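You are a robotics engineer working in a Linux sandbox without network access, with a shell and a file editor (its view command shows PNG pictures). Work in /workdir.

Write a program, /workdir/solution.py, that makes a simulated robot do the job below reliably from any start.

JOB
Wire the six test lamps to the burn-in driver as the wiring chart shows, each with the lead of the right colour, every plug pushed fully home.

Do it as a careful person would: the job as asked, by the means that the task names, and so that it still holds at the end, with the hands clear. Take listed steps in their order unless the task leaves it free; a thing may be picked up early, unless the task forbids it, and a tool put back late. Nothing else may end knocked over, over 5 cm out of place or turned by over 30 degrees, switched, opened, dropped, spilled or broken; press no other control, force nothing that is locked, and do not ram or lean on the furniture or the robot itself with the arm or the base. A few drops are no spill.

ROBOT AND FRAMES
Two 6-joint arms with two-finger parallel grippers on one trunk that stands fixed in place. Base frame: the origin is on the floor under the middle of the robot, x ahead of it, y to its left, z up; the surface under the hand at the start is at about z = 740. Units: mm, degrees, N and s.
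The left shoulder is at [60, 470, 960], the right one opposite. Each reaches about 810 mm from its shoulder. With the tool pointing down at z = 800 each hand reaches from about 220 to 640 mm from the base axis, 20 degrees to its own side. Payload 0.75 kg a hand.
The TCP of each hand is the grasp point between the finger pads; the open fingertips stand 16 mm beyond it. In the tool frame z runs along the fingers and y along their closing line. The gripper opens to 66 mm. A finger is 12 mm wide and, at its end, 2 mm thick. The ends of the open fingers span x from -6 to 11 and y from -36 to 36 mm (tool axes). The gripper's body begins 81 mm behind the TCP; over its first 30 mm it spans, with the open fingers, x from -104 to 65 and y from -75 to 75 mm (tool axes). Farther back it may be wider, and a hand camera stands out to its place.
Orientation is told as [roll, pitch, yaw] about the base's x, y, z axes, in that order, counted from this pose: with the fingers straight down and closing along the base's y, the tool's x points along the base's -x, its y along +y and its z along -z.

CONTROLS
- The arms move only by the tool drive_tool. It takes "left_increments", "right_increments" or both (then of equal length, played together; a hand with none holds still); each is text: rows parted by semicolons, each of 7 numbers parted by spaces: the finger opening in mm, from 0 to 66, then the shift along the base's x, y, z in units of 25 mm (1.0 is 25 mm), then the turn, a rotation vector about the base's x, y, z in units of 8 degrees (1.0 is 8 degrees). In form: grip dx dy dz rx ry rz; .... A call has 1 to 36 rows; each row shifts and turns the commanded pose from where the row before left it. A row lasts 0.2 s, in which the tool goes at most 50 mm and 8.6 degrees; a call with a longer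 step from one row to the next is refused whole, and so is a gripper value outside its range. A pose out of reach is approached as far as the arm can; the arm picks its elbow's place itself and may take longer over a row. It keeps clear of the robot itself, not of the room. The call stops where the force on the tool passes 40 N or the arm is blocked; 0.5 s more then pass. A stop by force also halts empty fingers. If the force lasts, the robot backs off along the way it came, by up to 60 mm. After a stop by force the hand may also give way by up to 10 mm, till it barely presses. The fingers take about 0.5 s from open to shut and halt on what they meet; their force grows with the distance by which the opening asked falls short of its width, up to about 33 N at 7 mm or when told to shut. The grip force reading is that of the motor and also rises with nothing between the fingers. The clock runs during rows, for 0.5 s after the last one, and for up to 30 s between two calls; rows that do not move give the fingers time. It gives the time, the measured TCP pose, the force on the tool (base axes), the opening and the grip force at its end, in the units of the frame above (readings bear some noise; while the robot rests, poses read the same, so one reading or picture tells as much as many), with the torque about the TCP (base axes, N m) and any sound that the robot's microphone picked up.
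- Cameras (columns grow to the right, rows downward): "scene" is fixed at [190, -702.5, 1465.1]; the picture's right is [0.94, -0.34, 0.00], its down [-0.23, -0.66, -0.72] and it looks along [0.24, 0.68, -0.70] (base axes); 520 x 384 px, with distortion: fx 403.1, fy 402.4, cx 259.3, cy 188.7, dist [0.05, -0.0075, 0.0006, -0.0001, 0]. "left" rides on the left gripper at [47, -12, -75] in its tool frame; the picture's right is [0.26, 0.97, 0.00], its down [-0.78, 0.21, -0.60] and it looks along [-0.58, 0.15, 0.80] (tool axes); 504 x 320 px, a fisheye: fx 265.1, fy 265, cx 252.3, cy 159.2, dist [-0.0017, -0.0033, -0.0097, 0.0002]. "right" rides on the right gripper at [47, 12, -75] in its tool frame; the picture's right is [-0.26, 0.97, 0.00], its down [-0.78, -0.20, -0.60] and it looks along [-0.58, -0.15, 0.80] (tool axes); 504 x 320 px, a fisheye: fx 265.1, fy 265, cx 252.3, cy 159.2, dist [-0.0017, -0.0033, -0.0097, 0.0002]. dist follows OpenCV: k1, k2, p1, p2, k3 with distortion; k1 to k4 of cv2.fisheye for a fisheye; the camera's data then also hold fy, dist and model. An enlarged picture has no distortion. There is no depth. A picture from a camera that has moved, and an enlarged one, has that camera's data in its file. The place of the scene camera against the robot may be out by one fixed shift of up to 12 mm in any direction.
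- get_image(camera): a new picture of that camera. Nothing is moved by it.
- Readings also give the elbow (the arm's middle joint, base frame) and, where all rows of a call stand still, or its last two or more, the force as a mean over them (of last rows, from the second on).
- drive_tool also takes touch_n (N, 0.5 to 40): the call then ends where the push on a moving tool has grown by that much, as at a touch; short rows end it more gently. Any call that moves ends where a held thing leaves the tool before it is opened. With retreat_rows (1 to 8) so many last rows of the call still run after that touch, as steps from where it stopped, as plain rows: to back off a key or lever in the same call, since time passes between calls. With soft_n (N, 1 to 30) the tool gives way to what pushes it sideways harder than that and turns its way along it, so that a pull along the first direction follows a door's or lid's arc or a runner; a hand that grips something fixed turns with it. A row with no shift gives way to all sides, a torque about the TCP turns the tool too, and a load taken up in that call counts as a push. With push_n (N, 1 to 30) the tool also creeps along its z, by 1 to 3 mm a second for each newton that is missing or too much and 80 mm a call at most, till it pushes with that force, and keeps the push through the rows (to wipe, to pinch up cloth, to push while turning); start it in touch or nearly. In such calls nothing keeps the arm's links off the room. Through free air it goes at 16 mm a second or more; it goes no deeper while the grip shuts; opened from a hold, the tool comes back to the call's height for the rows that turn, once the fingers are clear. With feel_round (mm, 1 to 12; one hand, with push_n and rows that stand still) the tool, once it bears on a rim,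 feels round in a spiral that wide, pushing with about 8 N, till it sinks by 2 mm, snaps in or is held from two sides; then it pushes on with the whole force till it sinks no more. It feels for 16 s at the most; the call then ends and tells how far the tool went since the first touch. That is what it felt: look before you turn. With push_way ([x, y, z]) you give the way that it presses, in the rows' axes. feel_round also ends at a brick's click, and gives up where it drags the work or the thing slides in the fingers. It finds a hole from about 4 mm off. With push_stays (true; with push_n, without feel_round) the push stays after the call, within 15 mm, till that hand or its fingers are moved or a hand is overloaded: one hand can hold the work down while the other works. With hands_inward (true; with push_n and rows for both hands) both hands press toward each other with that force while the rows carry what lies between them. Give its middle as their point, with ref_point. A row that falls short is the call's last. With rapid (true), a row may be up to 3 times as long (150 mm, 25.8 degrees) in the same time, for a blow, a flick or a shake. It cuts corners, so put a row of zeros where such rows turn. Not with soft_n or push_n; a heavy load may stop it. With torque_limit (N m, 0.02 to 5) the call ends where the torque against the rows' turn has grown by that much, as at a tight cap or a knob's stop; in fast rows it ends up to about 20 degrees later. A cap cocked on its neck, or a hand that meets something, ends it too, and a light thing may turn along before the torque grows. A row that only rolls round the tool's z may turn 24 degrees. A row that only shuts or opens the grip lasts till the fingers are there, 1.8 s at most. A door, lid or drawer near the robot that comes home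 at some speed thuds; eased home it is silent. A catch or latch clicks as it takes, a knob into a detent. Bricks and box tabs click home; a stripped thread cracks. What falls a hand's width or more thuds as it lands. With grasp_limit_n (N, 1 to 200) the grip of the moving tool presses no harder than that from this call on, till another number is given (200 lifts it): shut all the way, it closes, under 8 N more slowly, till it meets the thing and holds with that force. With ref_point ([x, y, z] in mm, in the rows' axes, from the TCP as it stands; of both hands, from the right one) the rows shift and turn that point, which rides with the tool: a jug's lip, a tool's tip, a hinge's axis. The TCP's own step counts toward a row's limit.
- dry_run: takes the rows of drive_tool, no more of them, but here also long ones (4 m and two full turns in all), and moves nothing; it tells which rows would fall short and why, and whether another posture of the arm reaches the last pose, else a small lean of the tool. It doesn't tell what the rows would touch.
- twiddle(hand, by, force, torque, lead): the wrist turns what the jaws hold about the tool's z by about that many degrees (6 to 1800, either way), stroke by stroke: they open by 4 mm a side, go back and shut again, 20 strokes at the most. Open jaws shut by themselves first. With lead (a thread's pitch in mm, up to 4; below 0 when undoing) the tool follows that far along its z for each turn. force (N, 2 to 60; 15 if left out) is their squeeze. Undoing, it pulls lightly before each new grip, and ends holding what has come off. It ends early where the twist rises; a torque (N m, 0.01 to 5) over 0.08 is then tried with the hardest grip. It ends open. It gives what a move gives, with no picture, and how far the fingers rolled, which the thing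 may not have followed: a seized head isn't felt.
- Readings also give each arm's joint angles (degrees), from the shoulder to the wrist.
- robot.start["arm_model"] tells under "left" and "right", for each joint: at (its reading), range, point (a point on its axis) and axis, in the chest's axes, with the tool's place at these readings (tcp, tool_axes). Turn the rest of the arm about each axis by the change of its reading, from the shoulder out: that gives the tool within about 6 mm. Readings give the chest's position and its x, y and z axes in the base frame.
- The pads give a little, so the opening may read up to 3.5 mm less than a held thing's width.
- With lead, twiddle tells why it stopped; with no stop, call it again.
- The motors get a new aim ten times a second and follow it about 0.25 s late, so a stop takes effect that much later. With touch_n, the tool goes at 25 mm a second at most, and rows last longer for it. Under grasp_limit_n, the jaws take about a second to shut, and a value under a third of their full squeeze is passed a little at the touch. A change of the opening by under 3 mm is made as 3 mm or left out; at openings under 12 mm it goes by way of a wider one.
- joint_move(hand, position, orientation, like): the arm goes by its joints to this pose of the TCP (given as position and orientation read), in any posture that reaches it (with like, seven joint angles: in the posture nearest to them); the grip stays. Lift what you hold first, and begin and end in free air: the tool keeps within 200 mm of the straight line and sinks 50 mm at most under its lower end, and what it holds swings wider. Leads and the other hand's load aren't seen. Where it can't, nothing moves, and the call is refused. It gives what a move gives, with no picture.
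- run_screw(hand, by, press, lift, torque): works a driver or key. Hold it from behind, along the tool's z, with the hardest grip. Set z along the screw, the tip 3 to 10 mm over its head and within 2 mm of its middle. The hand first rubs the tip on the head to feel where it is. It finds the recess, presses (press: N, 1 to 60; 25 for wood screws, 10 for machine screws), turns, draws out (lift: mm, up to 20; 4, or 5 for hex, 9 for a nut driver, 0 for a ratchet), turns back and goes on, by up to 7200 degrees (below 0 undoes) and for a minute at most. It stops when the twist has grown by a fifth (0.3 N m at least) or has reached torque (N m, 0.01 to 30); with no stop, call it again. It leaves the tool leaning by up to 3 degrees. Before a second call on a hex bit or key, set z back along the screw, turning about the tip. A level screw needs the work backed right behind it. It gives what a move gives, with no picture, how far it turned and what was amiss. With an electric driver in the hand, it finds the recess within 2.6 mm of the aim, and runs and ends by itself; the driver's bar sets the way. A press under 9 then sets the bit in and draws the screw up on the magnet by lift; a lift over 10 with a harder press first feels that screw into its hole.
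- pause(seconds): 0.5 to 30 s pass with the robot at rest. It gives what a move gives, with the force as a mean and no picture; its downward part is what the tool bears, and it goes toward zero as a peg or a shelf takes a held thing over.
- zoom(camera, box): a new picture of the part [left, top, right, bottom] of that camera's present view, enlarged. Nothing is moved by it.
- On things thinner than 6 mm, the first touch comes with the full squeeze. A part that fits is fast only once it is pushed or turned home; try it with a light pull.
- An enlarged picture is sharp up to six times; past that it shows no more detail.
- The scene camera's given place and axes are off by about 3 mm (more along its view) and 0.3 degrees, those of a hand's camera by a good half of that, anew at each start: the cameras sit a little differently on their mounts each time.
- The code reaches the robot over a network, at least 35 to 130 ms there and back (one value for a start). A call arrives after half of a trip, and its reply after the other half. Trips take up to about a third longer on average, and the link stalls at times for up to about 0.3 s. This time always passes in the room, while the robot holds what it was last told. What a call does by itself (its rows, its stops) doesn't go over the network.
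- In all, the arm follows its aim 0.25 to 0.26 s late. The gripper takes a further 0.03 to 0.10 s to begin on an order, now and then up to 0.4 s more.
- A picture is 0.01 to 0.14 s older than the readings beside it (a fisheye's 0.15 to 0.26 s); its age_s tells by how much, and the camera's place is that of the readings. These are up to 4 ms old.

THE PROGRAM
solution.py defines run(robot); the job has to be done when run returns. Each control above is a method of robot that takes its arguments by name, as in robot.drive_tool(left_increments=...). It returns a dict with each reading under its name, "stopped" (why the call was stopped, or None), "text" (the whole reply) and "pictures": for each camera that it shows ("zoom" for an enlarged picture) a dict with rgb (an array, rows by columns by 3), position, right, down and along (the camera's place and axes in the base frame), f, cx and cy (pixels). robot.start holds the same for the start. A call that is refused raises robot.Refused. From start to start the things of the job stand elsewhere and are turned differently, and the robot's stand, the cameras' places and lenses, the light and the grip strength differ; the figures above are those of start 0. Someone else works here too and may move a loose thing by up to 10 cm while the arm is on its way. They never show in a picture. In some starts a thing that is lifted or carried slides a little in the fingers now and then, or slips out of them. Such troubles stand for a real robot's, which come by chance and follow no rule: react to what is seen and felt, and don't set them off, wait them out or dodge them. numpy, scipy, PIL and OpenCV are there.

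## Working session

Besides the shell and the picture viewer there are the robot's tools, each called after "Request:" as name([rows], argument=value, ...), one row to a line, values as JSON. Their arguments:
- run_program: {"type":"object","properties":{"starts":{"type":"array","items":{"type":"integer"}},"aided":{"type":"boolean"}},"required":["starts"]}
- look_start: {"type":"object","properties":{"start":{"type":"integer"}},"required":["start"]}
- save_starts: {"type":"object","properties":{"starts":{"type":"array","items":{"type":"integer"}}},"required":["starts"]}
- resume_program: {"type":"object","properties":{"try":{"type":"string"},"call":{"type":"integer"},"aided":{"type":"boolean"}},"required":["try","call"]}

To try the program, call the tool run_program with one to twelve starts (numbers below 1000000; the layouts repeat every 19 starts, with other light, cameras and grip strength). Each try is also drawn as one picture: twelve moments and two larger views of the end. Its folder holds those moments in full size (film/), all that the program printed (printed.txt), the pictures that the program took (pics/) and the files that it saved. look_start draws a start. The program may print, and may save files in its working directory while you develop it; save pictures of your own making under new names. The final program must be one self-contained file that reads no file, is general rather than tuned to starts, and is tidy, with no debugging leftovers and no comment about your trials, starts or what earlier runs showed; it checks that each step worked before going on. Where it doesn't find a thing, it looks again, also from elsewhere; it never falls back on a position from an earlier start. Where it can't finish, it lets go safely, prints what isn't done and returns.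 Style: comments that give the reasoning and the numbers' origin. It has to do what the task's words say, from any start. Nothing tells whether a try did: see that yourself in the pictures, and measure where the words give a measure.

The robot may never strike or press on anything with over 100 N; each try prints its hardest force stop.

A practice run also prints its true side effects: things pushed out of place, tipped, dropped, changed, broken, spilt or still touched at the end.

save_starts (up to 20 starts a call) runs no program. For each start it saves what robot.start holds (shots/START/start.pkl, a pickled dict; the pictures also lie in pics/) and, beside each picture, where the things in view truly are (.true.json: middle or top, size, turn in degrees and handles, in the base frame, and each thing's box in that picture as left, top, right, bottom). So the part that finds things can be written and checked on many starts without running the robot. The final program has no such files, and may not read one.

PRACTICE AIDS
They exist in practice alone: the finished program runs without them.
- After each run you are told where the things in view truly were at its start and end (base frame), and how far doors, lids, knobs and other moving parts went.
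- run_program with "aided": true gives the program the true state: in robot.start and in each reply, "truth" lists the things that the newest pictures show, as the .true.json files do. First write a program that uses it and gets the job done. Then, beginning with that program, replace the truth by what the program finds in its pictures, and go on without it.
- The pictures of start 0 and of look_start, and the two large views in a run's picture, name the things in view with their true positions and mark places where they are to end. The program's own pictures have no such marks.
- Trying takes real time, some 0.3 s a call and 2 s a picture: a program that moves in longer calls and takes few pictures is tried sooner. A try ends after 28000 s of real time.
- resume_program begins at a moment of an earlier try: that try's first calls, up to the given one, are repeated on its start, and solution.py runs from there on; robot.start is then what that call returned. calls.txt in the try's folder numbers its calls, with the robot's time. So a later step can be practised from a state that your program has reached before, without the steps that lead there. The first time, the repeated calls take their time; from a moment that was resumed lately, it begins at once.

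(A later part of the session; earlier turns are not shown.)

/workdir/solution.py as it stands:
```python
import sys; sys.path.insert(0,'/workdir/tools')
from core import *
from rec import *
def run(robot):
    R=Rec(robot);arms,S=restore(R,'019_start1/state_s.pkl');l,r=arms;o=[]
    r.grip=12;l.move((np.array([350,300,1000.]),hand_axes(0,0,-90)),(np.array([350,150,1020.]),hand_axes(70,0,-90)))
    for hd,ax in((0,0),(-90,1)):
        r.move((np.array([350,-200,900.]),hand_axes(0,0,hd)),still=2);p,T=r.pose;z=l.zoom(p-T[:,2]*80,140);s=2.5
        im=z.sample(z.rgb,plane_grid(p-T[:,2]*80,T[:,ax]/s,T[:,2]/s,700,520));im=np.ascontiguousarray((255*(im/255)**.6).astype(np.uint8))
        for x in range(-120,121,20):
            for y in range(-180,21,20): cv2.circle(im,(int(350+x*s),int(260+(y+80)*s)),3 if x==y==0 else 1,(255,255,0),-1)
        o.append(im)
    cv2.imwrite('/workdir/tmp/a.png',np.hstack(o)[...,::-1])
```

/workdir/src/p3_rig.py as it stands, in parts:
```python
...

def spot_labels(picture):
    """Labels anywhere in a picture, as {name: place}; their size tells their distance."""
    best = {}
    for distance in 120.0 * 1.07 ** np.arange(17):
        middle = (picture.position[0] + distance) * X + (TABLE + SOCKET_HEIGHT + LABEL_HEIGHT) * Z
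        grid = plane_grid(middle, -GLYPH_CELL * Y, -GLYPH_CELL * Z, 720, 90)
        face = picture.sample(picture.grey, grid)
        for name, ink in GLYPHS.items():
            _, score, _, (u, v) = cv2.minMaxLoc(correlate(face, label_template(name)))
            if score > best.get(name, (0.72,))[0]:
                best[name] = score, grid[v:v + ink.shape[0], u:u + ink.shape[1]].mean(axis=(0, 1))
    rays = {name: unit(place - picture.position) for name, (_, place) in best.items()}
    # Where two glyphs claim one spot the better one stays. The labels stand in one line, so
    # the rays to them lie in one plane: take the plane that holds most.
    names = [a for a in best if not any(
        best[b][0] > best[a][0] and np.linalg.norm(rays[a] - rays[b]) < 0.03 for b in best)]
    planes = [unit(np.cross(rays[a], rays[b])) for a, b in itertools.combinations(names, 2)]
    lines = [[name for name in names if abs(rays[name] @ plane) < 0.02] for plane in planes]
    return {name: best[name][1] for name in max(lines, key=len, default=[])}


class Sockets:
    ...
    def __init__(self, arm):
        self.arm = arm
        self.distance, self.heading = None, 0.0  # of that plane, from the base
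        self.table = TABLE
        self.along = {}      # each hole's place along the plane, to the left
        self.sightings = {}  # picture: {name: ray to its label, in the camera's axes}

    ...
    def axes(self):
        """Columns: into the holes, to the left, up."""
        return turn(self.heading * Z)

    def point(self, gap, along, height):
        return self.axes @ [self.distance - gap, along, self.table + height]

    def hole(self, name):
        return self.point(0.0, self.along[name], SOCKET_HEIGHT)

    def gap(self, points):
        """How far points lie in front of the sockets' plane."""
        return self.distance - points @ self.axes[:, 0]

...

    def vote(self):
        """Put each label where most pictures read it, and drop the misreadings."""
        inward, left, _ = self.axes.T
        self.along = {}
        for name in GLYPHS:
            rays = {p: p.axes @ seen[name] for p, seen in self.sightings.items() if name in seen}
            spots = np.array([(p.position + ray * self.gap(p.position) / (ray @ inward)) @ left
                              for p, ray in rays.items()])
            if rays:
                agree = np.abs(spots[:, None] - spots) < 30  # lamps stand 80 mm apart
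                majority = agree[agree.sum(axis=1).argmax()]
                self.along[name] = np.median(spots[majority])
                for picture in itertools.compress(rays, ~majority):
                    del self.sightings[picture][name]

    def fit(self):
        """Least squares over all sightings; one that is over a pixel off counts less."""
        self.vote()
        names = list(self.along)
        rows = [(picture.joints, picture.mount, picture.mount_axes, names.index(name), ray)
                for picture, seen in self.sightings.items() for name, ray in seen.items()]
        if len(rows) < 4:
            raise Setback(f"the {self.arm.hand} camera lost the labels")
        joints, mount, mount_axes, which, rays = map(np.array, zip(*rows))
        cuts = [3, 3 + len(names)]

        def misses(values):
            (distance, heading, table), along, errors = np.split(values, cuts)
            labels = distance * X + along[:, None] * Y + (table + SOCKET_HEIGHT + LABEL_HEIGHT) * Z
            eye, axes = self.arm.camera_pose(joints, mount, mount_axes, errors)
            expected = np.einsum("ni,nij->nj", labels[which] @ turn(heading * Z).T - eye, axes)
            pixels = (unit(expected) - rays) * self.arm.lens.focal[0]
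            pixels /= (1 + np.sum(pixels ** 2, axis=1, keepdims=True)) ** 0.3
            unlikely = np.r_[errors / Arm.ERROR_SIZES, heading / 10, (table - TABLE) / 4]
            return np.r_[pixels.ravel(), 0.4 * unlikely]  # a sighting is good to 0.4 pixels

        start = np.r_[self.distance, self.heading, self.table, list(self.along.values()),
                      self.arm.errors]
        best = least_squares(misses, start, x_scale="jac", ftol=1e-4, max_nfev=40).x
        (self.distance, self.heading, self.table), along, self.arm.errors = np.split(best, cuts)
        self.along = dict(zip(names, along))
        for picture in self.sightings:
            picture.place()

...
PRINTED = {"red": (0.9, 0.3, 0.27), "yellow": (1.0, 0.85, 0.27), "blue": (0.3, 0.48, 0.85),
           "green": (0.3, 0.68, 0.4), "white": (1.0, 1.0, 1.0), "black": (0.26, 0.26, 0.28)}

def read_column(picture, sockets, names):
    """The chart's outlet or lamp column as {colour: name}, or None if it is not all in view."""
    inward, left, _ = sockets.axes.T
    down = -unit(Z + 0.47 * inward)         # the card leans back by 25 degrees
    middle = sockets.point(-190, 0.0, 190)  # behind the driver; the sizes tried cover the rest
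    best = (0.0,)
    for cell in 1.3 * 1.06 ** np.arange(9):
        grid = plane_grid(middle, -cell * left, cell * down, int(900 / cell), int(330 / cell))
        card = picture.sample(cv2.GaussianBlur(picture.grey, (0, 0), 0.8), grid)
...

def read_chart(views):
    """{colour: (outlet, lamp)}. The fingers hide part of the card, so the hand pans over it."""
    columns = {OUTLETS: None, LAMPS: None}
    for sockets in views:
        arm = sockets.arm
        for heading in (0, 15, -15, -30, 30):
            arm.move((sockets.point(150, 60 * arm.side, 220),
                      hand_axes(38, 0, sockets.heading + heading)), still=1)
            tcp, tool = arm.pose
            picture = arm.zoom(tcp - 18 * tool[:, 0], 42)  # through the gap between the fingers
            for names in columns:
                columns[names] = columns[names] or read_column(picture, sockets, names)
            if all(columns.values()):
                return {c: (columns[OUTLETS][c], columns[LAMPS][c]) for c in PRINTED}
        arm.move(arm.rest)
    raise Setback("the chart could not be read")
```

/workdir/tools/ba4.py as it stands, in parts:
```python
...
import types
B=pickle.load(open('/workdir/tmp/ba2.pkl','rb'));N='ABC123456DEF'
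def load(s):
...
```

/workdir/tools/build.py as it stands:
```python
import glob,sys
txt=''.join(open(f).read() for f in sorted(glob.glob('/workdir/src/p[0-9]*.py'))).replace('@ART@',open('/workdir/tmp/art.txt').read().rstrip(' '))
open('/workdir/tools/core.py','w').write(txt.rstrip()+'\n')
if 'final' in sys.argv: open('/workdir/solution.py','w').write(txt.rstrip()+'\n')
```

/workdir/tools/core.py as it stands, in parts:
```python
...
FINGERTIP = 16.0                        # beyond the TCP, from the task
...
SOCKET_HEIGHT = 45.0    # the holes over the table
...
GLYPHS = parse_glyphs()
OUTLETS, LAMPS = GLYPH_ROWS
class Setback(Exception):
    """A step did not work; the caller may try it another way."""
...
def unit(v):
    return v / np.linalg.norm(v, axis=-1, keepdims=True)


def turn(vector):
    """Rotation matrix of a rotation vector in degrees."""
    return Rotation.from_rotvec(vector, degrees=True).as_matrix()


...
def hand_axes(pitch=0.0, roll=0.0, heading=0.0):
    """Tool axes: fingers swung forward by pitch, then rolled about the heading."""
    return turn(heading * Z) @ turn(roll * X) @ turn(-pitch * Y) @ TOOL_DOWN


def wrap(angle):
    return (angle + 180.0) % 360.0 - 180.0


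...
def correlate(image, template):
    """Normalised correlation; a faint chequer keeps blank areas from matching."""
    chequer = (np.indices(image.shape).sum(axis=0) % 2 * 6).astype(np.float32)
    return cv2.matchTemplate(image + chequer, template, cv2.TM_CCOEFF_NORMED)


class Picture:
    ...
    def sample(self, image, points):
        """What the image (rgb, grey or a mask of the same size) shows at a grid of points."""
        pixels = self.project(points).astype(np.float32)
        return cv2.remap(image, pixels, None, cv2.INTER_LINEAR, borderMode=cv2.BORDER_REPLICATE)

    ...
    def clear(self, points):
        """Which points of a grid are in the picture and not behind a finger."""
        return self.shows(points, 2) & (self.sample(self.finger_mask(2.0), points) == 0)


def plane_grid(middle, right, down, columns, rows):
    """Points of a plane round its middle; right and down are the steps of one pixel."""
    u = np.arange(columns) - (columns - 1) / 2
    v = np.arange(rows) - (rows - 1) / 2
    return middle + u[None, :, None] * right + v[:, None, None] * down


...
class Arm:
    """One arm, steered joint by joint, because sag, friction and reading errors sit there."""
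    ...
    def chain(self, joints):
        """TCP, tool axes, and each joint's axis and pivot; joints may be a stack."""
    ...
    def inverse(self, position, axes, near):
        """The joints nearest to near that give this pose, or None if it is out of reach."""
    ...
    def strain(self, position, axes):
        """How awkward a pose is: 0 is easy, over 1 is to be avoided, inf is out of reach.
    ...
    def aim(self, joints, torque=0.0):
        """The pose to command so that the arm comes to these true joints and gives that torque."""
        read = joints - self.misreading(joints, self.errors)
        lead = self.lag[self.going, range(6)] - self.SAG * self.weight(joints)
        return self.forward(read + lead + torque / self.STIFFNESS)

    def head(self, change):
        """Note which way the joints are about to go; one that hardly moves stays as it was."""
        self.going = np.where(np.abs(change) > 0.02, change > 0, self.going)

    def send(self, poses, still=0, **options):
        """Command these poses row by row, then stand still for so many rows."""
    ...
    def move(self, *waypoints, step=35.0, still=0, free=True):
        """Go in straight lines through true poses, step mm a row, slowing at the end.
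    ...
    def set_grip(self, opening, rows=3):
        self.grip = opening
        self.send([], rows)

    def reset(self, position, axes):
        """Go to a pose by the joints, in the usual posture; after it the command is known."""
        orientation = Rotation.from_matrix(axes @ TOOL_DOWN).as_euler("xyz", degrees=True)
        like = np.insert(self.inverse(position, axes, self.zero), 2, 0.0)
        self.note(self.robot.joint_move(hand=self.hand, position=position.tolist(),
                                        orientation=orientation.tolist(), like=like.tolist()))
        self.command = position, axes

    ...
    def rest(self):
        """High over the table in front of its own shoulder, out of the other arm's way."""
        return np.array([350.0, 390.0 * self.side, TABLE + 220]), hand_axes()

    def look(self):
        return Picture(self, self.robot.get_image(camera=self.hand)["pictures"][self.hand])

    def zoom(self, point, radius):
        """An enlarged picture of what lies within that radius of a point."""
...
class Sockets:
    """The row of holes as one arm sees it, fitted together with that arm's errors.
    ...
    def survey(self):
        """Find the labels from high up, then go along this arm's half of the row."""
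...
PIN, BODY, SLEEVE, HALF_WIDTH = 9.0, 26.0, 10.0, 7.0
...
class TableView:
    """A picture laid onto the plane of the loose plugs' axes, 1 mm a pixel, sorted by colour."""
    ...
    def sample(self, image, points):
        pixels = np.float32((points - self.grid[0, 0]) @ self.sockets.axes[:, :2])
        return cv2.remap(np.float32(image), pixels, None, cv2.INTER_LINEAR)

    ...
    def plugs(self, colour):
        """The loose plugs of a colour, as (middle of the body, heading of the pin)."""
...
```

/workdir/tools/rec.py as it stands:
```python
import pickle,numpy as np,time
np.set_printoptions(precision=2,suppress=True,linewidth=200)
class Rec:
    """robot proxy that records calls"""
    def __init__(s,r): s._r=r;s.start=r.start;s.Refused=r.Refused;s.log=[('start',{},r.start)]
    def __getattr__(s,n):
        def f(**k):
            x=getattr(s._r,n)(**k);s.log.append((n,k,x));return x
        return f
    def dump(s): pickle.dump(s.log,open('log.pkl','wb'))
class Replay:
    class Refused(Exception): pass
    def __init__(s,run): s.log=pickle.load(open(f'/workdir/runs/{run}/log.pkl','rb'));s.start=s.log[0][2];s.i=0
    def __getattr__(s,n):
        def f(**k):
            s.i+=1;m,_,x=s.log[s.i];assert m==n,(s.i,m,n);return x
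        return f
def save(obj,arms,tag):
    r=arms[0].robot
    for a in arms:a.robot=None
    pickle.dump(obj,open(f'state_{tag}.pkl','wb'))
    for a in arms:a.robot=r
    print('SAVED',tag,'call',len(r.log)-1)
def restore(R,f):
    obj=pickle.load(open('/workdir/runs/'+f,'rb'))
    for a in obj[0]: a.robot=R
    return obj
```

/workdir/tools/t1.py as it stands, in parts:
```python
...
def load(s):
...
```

```bash
cd /workdir; python3 - <<'E'
s=open('src/p3_rig.py').read()
s=s.replace('''def spot_labels(''','''def glyph_scores(patch, names):
    """How well each glyph, drawn three times as fine, fits a patch of ink a little larger.

    B, D, E and F share most of their ink, so the edges of the crossbars count as well.
    """
    def bars(image):
        return cv2.Sobel(cv2.GaussianBlur(image, (0, 0), 1.5), -1, 0, 1)[13:-13]

    inks = [cv2.resize(GLYPHS[name], None, fx=3, fy=3, interpolation=cv2.INTER_CUBIC)
            for name in names]
    patch = 255 * (patch - patch.min()) / (np.ptp(patch) + 1)
    edges = [cv2.matchTemplate(bars(patch) / 255, bars(ink), cv2.TM_SQDIFF) / ink.size for ink in inks]
    return np.array([(correlate(patch, ink) - KK * edge).max() for ink, edge in zip(inks, edges)])


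def spot_labels(''')
open('src/p3_rig.py','w').write(s)
E
python3 tools/build.py; cat > tools/t2.py <<'E'
from t1 import *
import core
D=[];C=[]
for s,yy in ((0,(-126,1017,-134,861)),(4,(-175,1013,-181,857)),(8,(-148,1011,-152,854)),(13,(-186,1011,-191,856)),(16,(-213,1010,-221,856)),(1,None)):
    S,V=load(s)
    for k in S.values():
      yc=np.mean([k.along[n] for n in OUTLETS]);k.along=dict(zip('ABC123456DEF',np.array([350,270,190,100,60,20,-20,-60,-100,-190,-270,-350])+yc))
      for p in k.sightings:
        for n in k.along:
            x=k.hole(n)+26*Z;g=plane_grid(x,-.5*k.axes[:,1],-.5*Z,39+10,54+10);r=x-p.position
            if p.clear(g).all() and unit(r)[0]>.4: D.append((n,p.sample(p.grey,g)*(1 if n in LAMPS else -1),265*unit(r)[0]/np.linalg.norm(r)))
    if yy:
      k=S['right'];inward,left,_=k.axes.T;down=-unit(Z+.47*inward);m=k.point(-190,0,190);f=lambda y,z:(lambda q:q+left*(y-q[1]))(m+down*(z-m[2])/down[2]);a,b=f(*yy[:2]),f(*yy[2:]);st=(b-a)/5
      for i,n in enumerate('BCAEFD'):
        for j in(0,1): C.append((n,j,[-V[j].sample(V[j].grey,plane_grid(a+i*st,-left*np.linalg.norm(st)/q,st/q,49,64)) for q in(57,60,63,66,69)]))
pickle.dump((D,C),open('/workdir/tmp/gl.pkl','wb'))
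for core.KK in(0,1,3):
  for lo,hi in((0,.5),(.5,.8),(.8,9)):
    M={}
    for n,g,r in D:
        if lo<r<=hi: N=LAMPS if n in LAMPS else OUTLETS;sc=glyph_scores(g,N);i=N.index(n);M.setdefault(n,[]).append(sc[i]-np.delete(sc,i).max())
    print(core.KK,lo,' '.join('%s %.2f/%.2f'%(n,min(v),np.median(v)) for n,v in sorted(M.items())))
  for j in(0,1):
    M={};B=[]
    for n,jj,gs in C:
        if jj==j: sc=np.array([glyph_scores(g,LAMPS) for g in gs]);i=LAMPS.index(n);B.append(sc[:,i]);sc=sc.max(0);M.setdefault(n,[]).append(sc[i]-np.delete(sc,i).max())
    print(core.KK,'chart',j,' '.join('%s %.2f/%.2f'%(n,min(v),np.median(v)) for n,v in sorted(M.items())),np.mean(B,0))
E
python3 tools/t2.py
```

```text
0 0 1 0.18/0.18 3 0.09/0.09 4 0.18/0.18 5 0.06/0.06 6 0.13/0.13 A 0.05/0.07 B 0.03/0.03 D -0.01/0.02 E 0.05/0.06 F 0.07/0.08
0 0.5 1 0.21/0.24 2 0.12/0.18 3 0.11/0.15 4 0.15/0.18 5 0.04/0.08 6 0.06/0.12 A 0.09/0.12 B 0.03/0.04 C 0.03/0.07 D 0.01/0.01 F 0.11/0.11
0 0.8 1 0.22/0.25 2 0.18/0.20 3 0.15/0.16 4 0.17/0.20 5 0.10/0.12 6 0.12/0.13 A 0.11/0.14 B 0.03/0.04 C 0.06/0.09 D 0.03/0.04 E 0.08/0.09 F 0.10/0.11
0 chart 0 A 0.10/0.12 B 0.02/0.03 C 0.07/0.08 D -0.02/0.02 E 0.05/0.07 F 0.11/0.11 [0.86 0.9  0.92 0.92 0.91]
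0 chart 1 A 0.15/0.16 B 0.03/0.04 C 0.10/0.10 D 0.00/0.04 E 0.10/0.10 F 0.10/0.10 [0.85 0.91 0.94 0.95 0.92]
1 0 1 0.21/0.21 3 0.08/0.08 4 0.23/0.23 5 0.06/0.06 6 0.23/0.23 A 0.07/0.10 B 0.02/0.02 D 0.01/0.05 E 0.03/0.06 F 0.09/0.11
1 0.5 1 0.23/0.27 2 0.17/0.25 3 0.13/0.19 4 0.17/0.21 5 0.04/0.12 6 0.06/0.16 A 0.11/0.13 B 0.02/0.04 C 0.01/0.08 D 0.04/0.04 F 0.14/0.14
1 0.8 1 0.25/0.29 2 0.24/0.28 3 0.19/0.23 4 0.23/0.26 5 0.16/0.20 6 0.21/0.24 A 0.14/0.16 B 0.03/0.05 C 0.06/0.13 D 0.06/0.07 E 0.10/0.11 F 0.13/0.14
1 chart 0 A 0.12/0.14 B 0.01/0.03 C 0.06/0.07 D 0.00/0.04 E 0.05/0.07 F 0.13/0.14 [0.84 0.88 0.9  0.91 0.9 ]
1 chart 1 A 0.17/0.18 B 0.06/0.07 C 0.15/0.15 D 0.02/0.07 E 0.12/0.13 F 0.12/0.12 [0.84 0.9  0.94 0.94 0.91]
3 0 1 0.26/0.26 3 0.04/0.04 4 0.28/0.28 5 0.02/0.02 6 0.37/0.37 A 0.07/0.10 B -0.01/0.01 D 0.07/0.10 E -0.04/0.06 F 0.11/0.16
3 0.5 1 0.27/0.34 2 0.16/0.37 3 0.09/0.23 4 0.18/0.26 5 -0.03/0.14 6 0.05/0.22 A 0.12/0.14 B 0.01/0.05 C -0.03/0.09 D 0.10/0.10 F 0.19/0.19
3 0.8 1 0.31/0.37 2 0.37/0.45 3 0.24/0.32 4 0.28/0.32 5 0.24/0.32 6 0.31/0.39 A 0.15/0.19 B 0.04/0.07 C 0.07/0.20 D 0.11/0.12 E 0.13/0.16 F 0.18/0.19
3 chart 0 A 0.13/0.15 B -0.00/0.02 C 0.04/0.04 D 0.05/0.09 E 0.04/0.08 F 0.17/0.18 [0.81 0.85 0.87 0.87 0.86]
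3 chart 1 A 0.20/0.21 B 0.12/0.13 C 0.24/0.26 D 0.05/0.13 E 0.16/0.17 F 0.15/0.16 [0.82 0.89 0.93 0.93 0.9 ]
```

```bash
cd /workdir; python3 - <<'E'
s=open('src/p3_rig.py').read()
i=s.index('def glyph_scores(');j=s.index('def spot_labels(')
s=s[:i]+s[j:]
i=s.index('def read_column(');j=s.index('def read_chart(')
s=s[:i]+'''def glyph_scores(patch, names):
    """How well each glyph, drawn three times as fine, fits a slightly larger patch of print.

    B, D, E and F share most of their ink, so the edges of the crossbars count as well.
    """
    def bars(ink):
        return cv2.Sobel(cv2.GaussianBlur(ink, (0, 0), 1.5), -1, 0, 1)[13:-13]

    seen = (patch.max() - patch) / (np.ptp(patch) + 1)
    scores = []
    for name in names:
        ink = cv2.resize(GLYPHS[name], None, fx=3, fy=3, interpolation=cv2.INTER_CUBIC)
        misfit = cv2.matchTemplate(bars(seen), bars(ink), cv2.TM_SQDIFF) / ink.size
        scores.append((correlate(255 * seen, ink) - 2 * misfit).max())
    return scores


def find_column(picture, names, middle, right, down):
    """The places of six evenly spaced glyphs under one another on the card, or None."""
    rows, columns = GLYPHS[names[0]].shape
    smooth = cv2.GaussianBlur(picture.grey, (0, 0), 0.8)
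    best, column = 0.7, None
    for cell in 1.15 * 1.07 ** np.arange(9):
        grid = plane_grid(middle, cell * right, cell * down, int(900 / cell), int(330 / cell))
        card = picture.sample(smooth, grid)
        scores = np.array([correlate(card, -GLYPHS[name]) for name in names])
        # The upright strip in which all six glyphs fit best; the words are in another type.
        first = max(cv2.dilate(scores.max(axis=1), np.ones((1, 15))).sum(axis=0).argmax() - 10, 0)
        strip, places = scores.max(axis=0)[:, first:first + 21], []
        for _ in names:
            _, weakest, _, (u, v) = cv2.minMaxLoc(strip)
            places.append(grid[v:v + rows, first + u:first + u + columns].mean(axis=(0, 1)))
            strip[max(v - rows + 3, 0):v + rows - 2] = 0.0
        places = np.array(sorted(places, key=lambda place: place @ down))
        steps = np.diff(places, axis=0)
        if weakest > best and np.abs(steps - steps.mean(axis=0)).max() < 4 * cell:
            best, column = weakest, places
    return column


def read_column(picture, sockets, names):
    """The chart's outlet or lamp column as {colour: name}, or None if it is not plain to see."""
    inward, left, _ = sockets.axes.T
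    down = -unit(Z + 0.47 * inward)  # the card stands behind the driver and leans by 25 degrees
    places = find_column(picture, names, sockets.point(-190, 0.0, 190), -left, down)
    if places is None:
        return None
    step = (places[-1] - places[0]) / (len(places) - 1)
    across = -left * np.linalg.norm(step)
    # A row is as high as 65 of the fine glyphs' pixels. Each name stands once in its column.
    scores = np.array([glyph_scores(picture.sample(
        picture.grey, plane_grid(place, across / 65, step / 65, 53, 68)), names)
        for place in places])
    glyphs = linear_sum_assignment(-scores)[1]
    loss = np.diag(scores[:, glyphs])[:, None] - scores[:, glyphs]
    least_loss_by_swapping = (loss + loss.T)[np.triu_indices(len(names), 1)].min()
    # A lead's drawn plug lies 1.15 rows from its glyph, toward the middle, with paper between.
    spots = places + np.array([1.15, 0.5])[:, None, None] * (-across if names == LAMPS else across)
    swatches, paper = picture.sample(cv2.GaussianBlur(picture.rgb, (0, 0), 1.5), spots)
    unlike = np.linalg.norm((swatches / (paper + 1))[:, None] - list(PRINTED.values()), axis=2)
    rows, colours = linear_sum_assignment(unlike)
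    TRACE("chart", names, least_loss_by_swapping, unlike[rows, colours].max(), swatches / paper)
    if least_loss_by_swapping < 0.05 or unlike[rows, colours].max() > 0.33:
        return None
    return {list(PRINTED)[colour]: names[glyph] for colour, glyph in zip(colours, glyphs)}


'''+s[j:]
i=s.index('    def vote(self');j=s.index('    def fit(self')
s=s[:i]+'''    def vote(self):
        """Put each label where most pictures read it, near ones counting more; drop the rest."""
        inward, left, _ = self.axes.T
        votes = []
        for picture, seen in self.sightings.items():
            for name, ray in seen.items():
                sight = picture.axes @ ray
                sight *= self.gap(picture.position) / (sight @ inward)
                votes.append((name, (picture.position + sight) @ left, 150**2 / (sight @ sight)))
        tally = [(sum(w for other, y, w in votes if other == name and abs(y - spot) < 25),
                  name, spot) for name, spot, _ in votes]
        self.along, self.trust = {}, {}
        for weight, name, spot in sorted(tally, reverse=True):
            if name not in self.along and all(abs(y - spot) > 25 for y in self.along.values()):
                self.along[name], self.trust[name] = spot, weight
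        agree = (abs(self.along.get(name, np.inf) - spot) < 25 for name, spot, _ in votes)
        self.sightings = {picture: {name: ray for name, ray in seen.items() if next(agree)}
                          for picture, seen in self.sightings.items()}

'''+s[j:]
s=s.replace("        self.sightings = {}  # picture","        self.trust = {}      # how well its label was seen, in pictures from 150 mm away\n        self.sightings = {}  # picture")
open('src/p3_rig.py','w').write(s)
open('tools/build.py','w').write('''import glob,sys,re
txt=''.join(open(f).read() for f in sorted(glob.glob('/workdir/src/p[0-9]*.py'))).replace('@ART@',open('/workdir/tmp/art.txt').read().rstrip(' ')).rstrip()+'\\n'
open('/workdir/tools/core.py','w').write(txt+'\\nHOOK=[]\\ndef TRACE(*a):\\n    for h in HOOK: h(*a)\\n')
if 'final' in sys.argv: open('/workdir/solution.py','w').write(re.sub(r'(?m)^ *TRACE\\(.*\\n','',txt))
''')
E
python3 tools/build.py; cat > tools/t2.py <<'E'
from t1 import *
W=[]
HOOK.append(lambda k,n,a,b,c: (print('  ',n,round(a,2),round(b,2),end=''),W.append(c)))
for s in (0,1,4,8,13,16):
    S,V=load(s)
    print([''.join(c[n] for n in PRINTED) if c else None for i in(0,1,36) for c in [read_column(V[i],S[V[i].arm.hand],n) for n in(OUTLETS,LAMPS,)]])
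print(np.median(W,0),[k.trust for k in S.values()])
E
python3 tools/t2.py | sed 's/np.float64//g'
```

```text
   123456 0.01 1.25   ABCDEF 0.11 0.04   123456 0.01 1.24   ABCDEF 0.17 0.1   123456 0.2 0.09[None, 'BCAFED', None, 'BCAFED', '123546', None]
   123456 0.31 0.2   ABCDEF 0.02 1.01   123456 0.29 0.09   123456 0.25 0.08['123546', None, '123546', None, '123546', None]
   123456 0.02 1.25   ABCDEF 0.12 0.08   123456 0.01 1.25   ABCDEF 0.19 0.1   123456 0.22 0.07   ABCDEF 0.08 1.26[None, 'BCAFED', None, 'BCAFED', '123546', None]
   123456 0.02 1.26   ABCDEF 0.09 0.06   123456 0.0 1.23   ABCDEF 0.22 0.09   123456 0.27 0.07[None, 'BCAFED', None, 'BCAFED', '123546', None]
   123456 0.01 1.0   ABCDEF 0.09 0.04   123456 0.01 1.0   ABCDEF 0.2 0.1   123456 0.21 0.08   ABCDEF 0.09 1.26[None, 'BCAFED', None, 'BCAFED', '123546', None]
   123456 0.22 0.08[None, None, None, None, '123546', None]
[[0.89 0.34 0.3 ]
 [0.99 0.9  0.31]
 [0.3  0.48 0.85]
 [1.   1.01 1.01]
 [0.31 0.7  0.4 ]
 [0.26 0.26 0.26]] [{'C': (4.38156102555295), '1': (2.910415311257782), 'B': (2.0787079319026343), '2': (1.7261180380424614), '3': (1.1081281076094653), '4': (0.8478852842433169), 'A': (0.4270365432805992), '5': (0.36741100146029293), '6': (0.3253623644558722), 'D': (0.13950074697087025), 'E': (0.10718791348539435)}, {'D': (2.7843908608574623), '5': (2.4344302641860294), '6': (2.2870738707807408), '4': (2.123798516201037), 'F': (1.6598405928993152), '3': (1.5764488364503184), 'E': (1.5199985017199316), '2': (1.1276224570572069), '1': (0.6392709754249897), 'C': (0.18898433026861144), 'B': (0.14781381350586933), 'A': (0.1136149976262481)}]
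```

```bash
cd /workdir; cat > src/p6_job.py <<'E'
# ---------------------------------------------------------------- handling a plug

# Corners of the hand that could meet a lamp (tool axes): knuckles, rail, housing and camera.
HAND_CORNERS = np.array([(x, side * y, z) for side in (-1, 1) for x, y, z in (
    (-26, 40, -45), (28, 40, -45), (-20, 77, -72), (22, 77, -72), (-30, 77, -95), (30, 77, -95),
    (-35, 25, -85), (-104, 25, -97), (65, 25, -70))])
LAMP_HEIGHT = 120.0
PITCHES = (10, 15, 20, 25, 30, 35)  # less: knuckles meet the panel; more: fingers meet the table
ROLLS = (0, 8, 16, 24)              # toward the arm's own shoulder, which shortens its reach


def planned_hold(pitch):
    """Where the plug's front face is to lie in the tool's axes, for a hand pitched like this.

    The fingertips end 1.5 mm over the table, and the knuckles 3 mm behind the front face.
    """
    sine, cosine = np.sin(np.radians(pitch)), np.cos(np.radians(pitch))
    ahead = max(15.0, 26 * cosine - 45 * sine + 3)
    below = FINGERTIP * cosine + 7.5 * sine + 1.5 - HALF_WIDTH
    return np.array([ahead, 0.0, -below]) @ hand_axes(pitch)


def grasp_pose(middle, heading, pitch):
    axes = hand_axes(pitch, 0, heading)
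    return middle + BODY / 2 * turn(heading * Z)[:, 0] - axes @ planned_hold(pitch), axes


def backed(pose, distance):
    """The pose drawn back along the fingers."""
    return pose[0] - distance * pose[1][:, 2], pose[1]


class Hand:
    """What one arm does with a plug."""

    def __init__(self, robot, hand):
        self.arm = Arm(robot, hand)
        self.sockets = Sockets(self.arm)
        self.front, self.pitch = None, None  # of the held plug, as in planned_hold

    def cost(self, pose):
        """The arm's strain in a pose; inf if the hand would touch a lamp or the driver."""
        corners = pose[0] + HAND_CORNERS @ pose[1].T
        low = corners[:, 2] < self.sockets.table + LAMP_HEIGHT + 3
        return np.inf if np.any(low & (self.sockets.gap(corners) < 2)) else self.arm.strain(*pose)

    def socket_pose(self, name, gap, roll, front=None, pitch=None):
        """The pose that holds the plug's front face that far before a hole, in line with it."""
        if front is None:
            front, pitch = self.front, self.pitch
        axes = hand_axes(pitch, -roll * self.arm.side, self.sockets.heading)
        return self.sockets.point(gap, self.sockets.along[name], SOCKET_HEIGHT) - axes @ front, axes

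    def best_roll(self, name, pitch):
        """(cost, roll) for plugging in there."""
        if self.sockets.trust.get(name, 0.0) < 0.9:
            return np.inf, 0
        return min((self.cost(self.socket_pose(name, 0, roll, planned_hold(pitch), pitch))
                    + roll / 100, roll) for roll in ROLLS)

    def travel(self, pose, height=95.0, **options):
        """Go to a pose by way of that height over the table, above the plugs already in."""
        position, axes = self.arm.pose
        level = self.sockets.table + height
        over = [(np.r_[p[:2], level], a) for p, a in ((position, axes), pose) if p[2] < level - 2]
        self.arm.move(*over, pose, **options)

    def viewpoint(self, spot):
        """(cost, pose) to see a spot on the table between the open fingertips, from 200 mm."""
        sight = np.array([-36.0, 12.0 * self.arm.side, 105.0])
        options = []
        for pitch, roll in itertools.product((-10, 0, 10, 20), (0, 15, 30)):
            axes = hand_axes(pitch, -roll * self.arm.side)
            pose = spot - axes @ sight, axes
            options.append((self.cost(pose) + (pitch + 10 + roll) / 50, pose))
        return min(options, key=lambda option: option[0])

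    def view(self, spot):
        self.arm.grip = 66.0
        self.travel(self.viewpoint(spot)[1], still=1)
        return TableView(self.arm.look(), self.sockets)

    def holding(self):
        """The body is 14 mm wide and the pads give by up to 3.5 mm."""
        return 10.5 <= self.arm.opening <= 14.2

    def take(self, colour, middle, heading, pitch):
        """Pick a plug up by its sides; it may have been moved, so look again from close by."""
        arm = self.arm
        arm.grip = 50.0
        self.travel(backed(grasp_pose(middle, heading, pitch), 60), height=70, still=1)
        near = [plug for plug in TableView(arm.look(), self.sockets).plugs(colour)
                if np.linalg.norm(plug[0] - middle) < 20 and abs(wrap(plug[1] - heading)) < 25]
        if not near:
            raise Setback(f"the {colour} plug is no longer where it was seen")
        TRACE("take", colour, middle, heading, pitch, near[0])
        pose = grasp_pose(*near[0], pitch)
        arm.grip = 26.0
        arm.move((pose[0] + 22 * Z, pose[1]), step=20)
        arm.move(pose, step=12, free=False)
        TRACE("down", arm.pose[0] - pose[0])
        self.pitch = pitch
        self.front = planned_hold(pitch) + (pose[0] - arm.pose[0]) @ pose[1] * [1, 0, 1]
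        arm.set_grip(0.0)
        if not self.holding():
            raise Setback(f"the fingers closed to {arm.opening} mm on the {colour} plug")

    def plug_gap(self):
        """How far the held plug's front face is from the panel."""
        tcp, tool = self.arm.pose
        return self.sockets.gap(tcp + tool @ self.front)

    def press(self, name, force, rolls, aside=0.0, still=1):
        """Push the plug along the hole with a force, while the hand goes through these rolls.

        The joints are springs: each is told to lead by what gives its share of that force.
        Merely aiming deeper would tilt the plug, since the wrist is the softest.
        """
        arm, inward = self.arm, self.sockets.axes[:, 0]
        gap, poses = self.plug_gap(), []
        joints = arm.joints
        for index, roll in enumerate([rolls[0], *rolls]):
            position, axes = self.socket_pose(name, gap - 1.0 * bool(index), roll)
            ahead = arm.inverse(position + aside, axes, joints)
            if ahead is None:
                raise Setback(f"socket {name} is out of reach")
            if index:
                arm.head(ahead - joints)
                _, _, hinges, pivots = arm.chain(ahead)
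                levers = (self.sockets.hole(name) - pivots) / 1000
                poses.append(arm.aim(ahead, np.sum(hinges * np.cross(levers, force * inward), 1)))
            joints = ahead
        arm.send(poses, still)
        TRACE("press", self, name, force, rolls[-1])

    def let_go(self, opening=24.0):
        """Take the push off first, or the hand would spring forward as the fingers open."""
        self.arm.send([self.arm.aim(self.arm.joints)])
        self.arm.set_grip(opening, 2)
        self.front = self.pitch = None
        self.arm.move(backed(self.arm.pose, 45), step=20, free=False)
E
python3 tools/build.py
cat > solution.py <<'E'
import sys; sys.path.insert(0,'/workdir/tools')
from core import *
from rec import *
def run(robot):
    R=Rec(robot);Z_=[]
    def hook(k,*a):
        if k=='press':
            h,n,f,r=a;p,T=h.arm.pose;e=(p+T@h.front-h.sockets.hole(n))@h.sockets.axes;print('   F%d r%d'%(f,r),e.round(1),round(np.linalg.norm(R.log[-1][2][h.arm.hand+'_contact_force'])),'SNAP'*h.arm.snapped,end='')
        elif k=='down': print(' down',a[0].round(1),end='')
    HOOK.append(hook)
    try:
        H=[Hand(R,h) for h in('left','right')];arms=[h.arm for h in H]
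        for a in arms: a.reset(*a.rest)
        for h in H: h.sockets.survey();h.travel(h.arm.rest);k=h.sockets;print(np.array([k.distance,k.heading,k.table]),np.diff(sorted(k.along.values())),{n:round(float(v),1) for n,v in k.trust.items()})
        W=read_chart([H[1].sockets,H[0].sockets]);print(W);save((arms,H,W),arms,'s')
        for c,n,hi,y in(('blue','3',1,0),('blue','A',0,40),('red','1',0,110),('red','B',0,130),('yellow','C',0,230),('yellow','2',0,250),('green','5',1,-130),('green','F',1,-160),('white','E',1,-340),('white','4',1,-370),('black','D',1,-250),('black','6',1,-220)):
            h=H[hi];o=H[1-hi];a=h.arm;S=h.sockets
            if np.linalg.norm(o.arm.pose[0]-o.arm.rest[0])>30:o.travel(o.arm.rest)
            print('\n',c,n,end=' ')
            try:
                P=h.view(np.array([440,y,747.])).plugs(c)
                if not P: print('none');continue
                m,hd=min(P,key=lambda p:abs(p[0][1]-S.along[n]))
                cost,p=min((h.cost(grasp_pose(m,hd,p))+h.best_roll(n,p)[0]+((p-22)/25)**2,p) for p in PITCHES);roll=h.best_roll(n,p)[1];print(m.round(),hd,round(cost,1),p,roll,end='')
                h.take(c,m,hd,p)
                h.travel(h.socket_pose(n,45,roll),still=1);tcp,T=a.pose;z=a.zoom(tcp+T@h.front-16*S.axes[:,0],22);Z_.append((c,n,z,h.front,h.pitch,roll))
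                if len(Z_) in(1,2): save((arms,H,W,n,roll),arms,'h%d'%len(Z_))
                a.move(h.socket_pose(n,22,roll),step=12);a.move(h.socket_pose(n,12,roll),step=6);a.move(h.socket_pose(n,6,roll),step=3,free=False)
                h.press(n,7,[roll])
                if h.plug_gap()<7.5:
                    for f,r0,r1 in((18,0,12),(10,12,0),(22,0,12)):
                        h.press(n,f,roll+np.linspace(r0,r1,5))
                        if a.snapped:break
                if not a.snapped and h.plug_gap()>4:
                    a.move(h.socket_pose(n,45,roll));h.travel(grasp_pose(m,hd,p))
                h.let_go()
            except Setback as e: print(e);h.let_go()
        for h in H:h.travel(h.arm.rest)
        save((arms,H,Z_),arms,'z')
    finally: R.dump()
E
```

```text
(no output)
```

Request:
run_program(starts=[0,1,4], aided=true)

```text
start 0: the program ran to its end; ended at 356 s after 259 calls; force stops 2, the hardest at 40 N; side effects: none; picture: runs/022_start0/film.png
truly, at the start (base frame, mm): red lead middle [332.0, 166.0, 745.0]; red plug middle [446.0, 146.0, 747.0], turned -117.0 degrees; red plug middle [445.0, 91.0, 747.0], turned -116.0 degrees; yellow lead middle [291.0, 231.0, 744.0]; yellow plug middle [430.0, 257.0, 747.0], turned -90.0 degrees; yellow plug middle [395.0, 195.0, 747.0], turned -84.0 degrees; blue lead middle [348.0, 21.0, 743.0]; blue plug middle [473.0, 45.0, 747.0], turned -93.0 degrees; blue plug middle [470.0, -15.0, 747.0], turned -93.0 degrees; white lead middle [271.0, -367.0, 743.0]; white plug middle [387.0, -314.0, 747.0], turned -79.0 degrees; white plug middle [398.0, -373.0, 747.0], turned -79.0 degrees; green lead middle [358.0, -130.0, 743.0]; green plug middle [483.0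, -102.0, 747.0], turned -91.0 degrees; green plug middle [480.0, -163.0, 747.0], turned -92.0 degrees; black lead middle [276.0, -220.0, 760.0]
truly, at the end (base frame, mm): red lead middle [401.0, 134.0, 760.0]; red plug middle [516.0, 220.0, 785.0], turned -90.0 degrees; red plug middle [515.0, 50.0, 785.0], turned -91.0 degrees; yellow lead middle [410.0, 75.0, 765.0]; yellow plug middle [517.0, 10.0, 785.0], turned -90.0 degrees; yellow plug middle [517.0, 140.0, 785.0], turned -90.0 degrees; blue lead middle [451.0, 118.0, 800.0]; blue plug middle [515.0, 299.0, 785.0], turned -86.0 degrees; blue plug middle [516.0, -30.0, 785.0], turned -91.0 degrees; white lead middle [372.0, -300.0, 751.0]; white plug middle [514.0, -320.0, 784.0], turned -89.0 degrees; white plug middle [425.0, -407.0, 747.0], turned -128.0 degrees; green lead middle [476.0, -257.0, 768.0]; green plug middle [516.0, -110.0, 785.0], turned -89.0 degrees; green plug middle [517.0, -399.0, 785.0], turned -92.0 degrees; black lead middle [385.0, -159.0, 755.0]
0.68 79.81 90.08 40.19 40.2  40.14 40.23 40.38 90.6  80.37] {'F': 2.9, '6': 2.5, '2': 2.0, 'E': 1.9, 'D': 1.6, '5': 1.6, '3': 1.0, '1': 0.8, 'C': 0.7, '4': 0.3, 'B': 0.1}
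{'red': ('1', 'B'), 'yellow': ('2', 'C'), 'blue': ('3', 'A'), 'green': ('5', 'F'), 'white': ('4', 'E'), 'black': ('6', 'D')}
SAVED s call 56

 blue 3 [472.  -9. 749.] 0.0 1.8 35 16 down [-0.2  0.3  1.8]SAVED h1 call 65
   F7 r16 [-6.9  0.   0.3] 23    F18 r28 [-3.8  0.1  0.5] 31    F10 r16 [-3.2 -0.   0.6] 28    F22 r28 [-0.   0.   0.3] 29 SNAP
 blue A [468.  44. 740.] -2.0 0.7 25 0 down [-0.5  1.4  1.9]SAVED h2 call 85
   F7 r0 [-5.6  0.2 -1.2] 19    F18 r12 [ 0.3  0.1 -0.5] 20    F10 r0 [ 1.1  0.4 -0.4] 27 SNAP
 red 1 [440.  90. 740.] -26.0 0.5 20 24 down [0.4 1.3 0.3]   F7 r24 [-5.5 -0.3  0. ] 24    F18 r36 [0.9 0.2 0.3] 26 SNAP
 red B [482. 145. 740.] -24.0 0.0 20 0 down [ 0.3 -1.7  0.8]   F7 r0 [-5.6  0.4 -0.2] 16    F18 r12 [ 0.2  0.2 -0.5] 16    F10 r0 [ 0.7 -0.1 -0.5] 33 the left arm stopped: stopped in row 3 (left hand): the force on the tool passed its limit at 40 N (the readings are from after the stop); the commanded pose is now the measured one

 yellow C [438. 188. 740.] 14.0 0.1 25 0 down [ 0.7 -1.5  6. ]   F7 r0 [-6.2  0.5  0.8] 24    F18 r12 [-1.  -0.3  1. ] 21    F10 r0 [-0.9 -0.5  0.7] 32    F22 r12 [ 6.   0.1 -0.9] 28 SNAP
 yellow 2 [424. 257. 740.] 12.0 0.9 25 24 down [-2.7  0.1  1.3]   F7 r24 [-6.2 -0.5 -1.6] 28    F18 r36 [ 2.3  0.3 -0.5] 30 SNAP
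 green 5 [487. -98. 749.] 0.0 0.3 30 8 down [2.3 3.  0.8]   F7 r8 [-4.3  0.3 -0.7] 15    F18 r20 [ 0.8  0.6 -0.5] 11 SNAP
 green F [ 484. -159.  749.] 0.0 0.1 15 0 down [1.8 0.8 2. ]   F7 r0 [-6.5  0.1 -0.8] 11    F18 r12 [-0.8 -0.   0.3] 7 SNAP
 white E [ 392. -311.  749.] 10.0 0.5 10 0 down [2.2 0.9 2.1]   F7 r0 [-7.3 -0.1  0.5] 21    F18 r12 [-1.4 -0.2 -1.6] 7    F10 r0 [-1.2 -0.5 -1.1] 35 the right arm stopped: stopped in row 3 (right hand): the force on the tool passed its limit at 40 N (the readings are from after the stop); the commanded pose is now the measured one

 white 4 [ 405. -372.  749.] 10.0 inf 10 0 down [ 1.1 -0.2 11.1]the fingers closed to 0.0 mm on the white plug

 black D [ 403. -232.  749.] 16.0 0.3 10 0 down [ 2.5  0.3 10.8]the fingers closed to 0.0 mm on the black plug

 black 6 [ 403. -231.  749.] 16.0 0.5 15 8 down [2.6 1.8 8.7]   F7 r8 [-4.3  1.1  1.7] 20 the right arm stopped: stopped in row 4 (right hand): the held thing left the tool; the commanded pose is now the measured one
SAVED z call 259

start 1: the program ran to its end; ended at 320 s after 242 calls; force stops 2, the hardest at 44 N; side effects: none; picture: runs/022_start1/film.png
truly, at the start (base frame, mm): red lead middle [294.0, 73.0, 743.0]; red plug middle [402.0, 140.0, 747.0], turned -72.0 degrees; red plug middle [421.0, 84.0, 747.0], turned -72.0 degrees; yellow lead middle [302.0, 297.0, 743.0]; yellow plug middle [420.0, 249.0, 747.0], turned -126.0 degrees; yellow plug middle [385.0, 200.0, 747.0], turned -126.0 degrees; blue lead middle [368.0, 59.0, 747.0]; blue plug middle [493.0, 43.0, 747.0], turned -112.0 degrees; blue plug middle [471.0, -13.0, 747.0], turned -112.0 degrees; white lead middle [362.0, -363.0, 743.0]; white plug middle [480.0, -318.0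, 747.0], turned -83.0 degrees; white plug middle [488.0, -378.0, 747.0], turned -83.0 degrees; green lead middle [332.0, -132.0, 743.0]; green plug middle [456.0, -103.0, 747.0], turned -90.0 degrees; green plug middle [455.0, -163.0, 747.0], turned -90.0 degrees; black lead middle [327.0, -273.0, 743.0]
truly, at the end (base frame, mm): red lead middle [361.0, 36.0, 743.0]; red plug middle [421.0, 153.0, 747.0], turned -47.0 degrees; red plug middle [504.0, 52.0, 747.0], turned -74.0 degrees; yellow lead middle [409.0, 83.0, 763.0]; yellow plug middle [516.0, 10.0, 785.0], turned -90.0 degrees; yellow plug middle [517.0, 140.0, 785.0], turned -90.0 degrees; blue lead middle [435.0, 126.0, 773.0]; blue plug middle [516.0, 300.0, 785.0], turned -89.0 degrees; blue plug middle [516.0, -29.0, 785.0], turned -91.0 degrees; white lead middle [382.0, -347.0, 751.0]; white plug middle [517.0, -320.0, 785.0], turned -90.0 degrees; white plug middle [488.0, -378.0, 747.0], turned -80.0 degrees; green lead middle [420.0, -251.0, 768.0]; green plug middle [517.0, -110.0, 785.0], turned -89.0 degrees; green plug middle [516.0, -400.0, 784.0], turned -90.0 degrees; black lead middle [370.0, -183.0, 753.0]
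[536.88  -0.02 741.52] [90.74 40.07 40.22 40.17 40.4  39.71 89.77 79.92 79.94] {'C': 3.0, 'A': 2.4, 'B': 2.0, '3': 1.8, '4': 1.0, '2': 1.0, '5': 0.8, '6': 0.6, '1': 0.2, 'D': 0.1}
[536.97  -1.55 737.76] [79.23 79.64 89.91 39.89 39.9  39.85 40.02 40.24 90.35 80.17] {'5': 3.7, 'D': 3.4, '4': 3.3, '6': 3.1, 'E': 2.9, '3': 1.5, '2': 0.7, 'F': 0.5, 'C': 0.5, '1': 0.2, 'B': 0.1}
{'red': ('1', 'B'), 'yellow': ('2', 'C'), 'blue': ('3', 'A'), 'green': ('5', 'F'), 'white': ('4', 'E'), 'black': ('6', 'D')}
SAVED s call 54

 blue 3 [478. -27. 745.] -22.0 inf 10 24 down [0.6 0.9 2.7]SAVED h1 call 63
   F7 r24 [-4.9  0.7  0.5] 4    F18 r36 [1.9 0.4 0.4] 23 SNAP
 blue A [502.  42. 749.] -14.0 0.9 25 0 down [ 1.1 -0.   0.7]SAVED h2 call 81
   F7 r0 [-5.7 -0.5 -0.8] 18    F18 r12 [ 1.6 -0.2 -0.4] 24 SNAP
 red 1 [429.  82. 749.] 18.0 inf 10 0 down [0.7 0.6 1.3]   F7 r0 [-6.  -0.5  0.3] 38 the left arm stopped: stopped in row 1 (left hand): the force on the tool passed its limit at 40 N (the readings are from after the stop); the commanded pose is now the measured one

 red B [410. 141. 749.] 22.0 0.0 20 0 down [ 3.6 -3.8  9.8]the left arm stopped: stopped in row 6 (left hand): the held thing left the tool; the commanded pose is now the measured one

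 yellow C [392. 200. 749.] -36.0 0.5 10 16 down [-1.6 -0.6  2.3]   F7 r16 [-5.8 -0.4  0.1] 22    F18 r28 [ 0.8 -0.3  0.4] 19 SNAP
 yellow 2 [439. 254. 749.] 28.0 0.9 25 24 down [ 0.6 -1.2  1.6]   F7 r24 [-5.7 -1.2  0.2] 23    F18 r36 [ 1.8 -1.   0.2] 28 SNAP
 green 5 [ 460. -118.  745.] -2.0 0.2 25 8 down [1.9 3.2 0.5]   F7 r8 [-5.5  0.8 -0.7] 10    F18 r20 [ 1.4  0.9 -0.3] 17 SNAP
 green F [ 459. -180.  745.] 2.0 inf 10 0 down [2.8 2.3 2.3]   F7 r0 [-6.   0.2 -0.6] 15    F18 r12 [1.8 0.3 1.2] 9 SNAP
 white E [ 479. -333.  745.] 6.0 0.3 10 0 down [ 1.7 -0.8  2.2]   F7 r0 [-5.3  0.3  0.7] 19    F18 r12 [2.1 0.5 0.7] 9 SNAP
 white 4 [ 485. -393.  745.] 8.0 0.7 10 24the right arm stopped: stopped in row 4 (right hand): the force on the tool passed its limit at 44 N (the readings are from after the stop); the commanded pose is now the measured one

 black D [ 434. -217.  745.] 18.0 0.2 15 0 down [ 4.1  0.3 10.1]the fingers closed to 0.0 mm on the black plug

 black 6 [ 436. -217.  745.] 18.0 0.3 15 8 down [2.1 0.2 6.9]   F7 r8 [-4.5  1.2  1.6] 20    F18 r20 [2.1 1.2 1.8] 16    F10 r8 [2.7 1.2 1. ] 34 SNAPSAVED z call 242

start 4: the program crashed; ended at 31 s after 24 calls; force stops 0; side effects: none; picture: runs/022_start4/film.png
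truly, at the start (base frame, mm): red lead middle [318.0, 196.0, 745.0]; red plug middle [434.0, 167.0, 747.0], turned -125.0 degrees; red plug middle [418.0, 107.0, 747.0], turned -124.0 degrees; yellow lead middle [324.0, 213.0, 744.0]; yellow plug middle [434.0, 279.0, 747.0], turned -75.0 degrees; yellow plug middle [444.0, 232.0, 747.0], turned -62.0 degrees; blue lead middle [274.0, -38.0, 743.0]; blue plug middle [390.0, 20.0, 747.0], turned -73.0 degrees; blue plug middle [395.0, -24.0, 747.0], turned -70.0 degrees; white lead middle [331.0, -401.0, 745.0]; white plug middle [433.0, -325.0, 747.0], turned 134.0 degrees; white plug middle [438.0, -373.0, 748.0], turned 89.0 degrees; green lead middle [349.0, -112.0, 743.0]; green plug middle [470.0, -76.0, 747.0], turned -82.0 degrees; green plug middle [474.0, -135.0, 747.0], turned -90.0 degrees; black lead middle [297.0, -259.0, 743.0]
truly, at the end (base frame, mm): red lead middle [318.0, 196.0, 745.0]; red plug middle [434.0, 167.0, 747.0], turned -125.0 degrees; red plug middle [418.0, 107.0, 747.0], turned -124.0 degrees; yellow lead middle [324.0, 213.0, 744.0]; yellow plug middle [434.0, 279.0, 747.0], turned -75.0 degrees; yellow plug middle [444.0, 232.0, 747.0], turned -62.0 degrees; blue lead middle [274.0, -38.0, 743.0]; blue plug middle [390.0, 20.0, 747.0], turned -73.0 degrees; blue plug middle [395.0, -24.0, 747.0], turned -70.0 degrees; white lead middle [331.0, -401.0, 745.0]; white plug middle [433.0, -325.0, 747.0], turned 134.0 degrees; white plug middle [438.0, -373.0, 748.0], turned 89.0 degrees; green lead middle [349.0, -112.0, 743.0]; green plug middle [470.0, -76.0, 747.0], turned -82.0 degrees; green plug middle [474.0, -135.0, 747.0], turned -90.0 degrees; black lead middle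 [297.0, -259.0, 743.0]
Traceback (most recent call last):
  File "solution.py", line 14, in run
    for h in H: h.sockets.survey();h.travel(h.arm.rest);k=h.sockets;print(np.array([k.distance,k.heading,k.table]),np.diff(sorted(k.along.values())),{n:round(float(v),1) for n,v in k.trust.items()})
                ~~~~~~~~~~~~~~~~^^
  File "/workdir/tools/core.py", line 562, in survey
    raise Setback(f"the {arm.hand} camera saw too few labels")
core.Setback: the left camera saw too few labels
```

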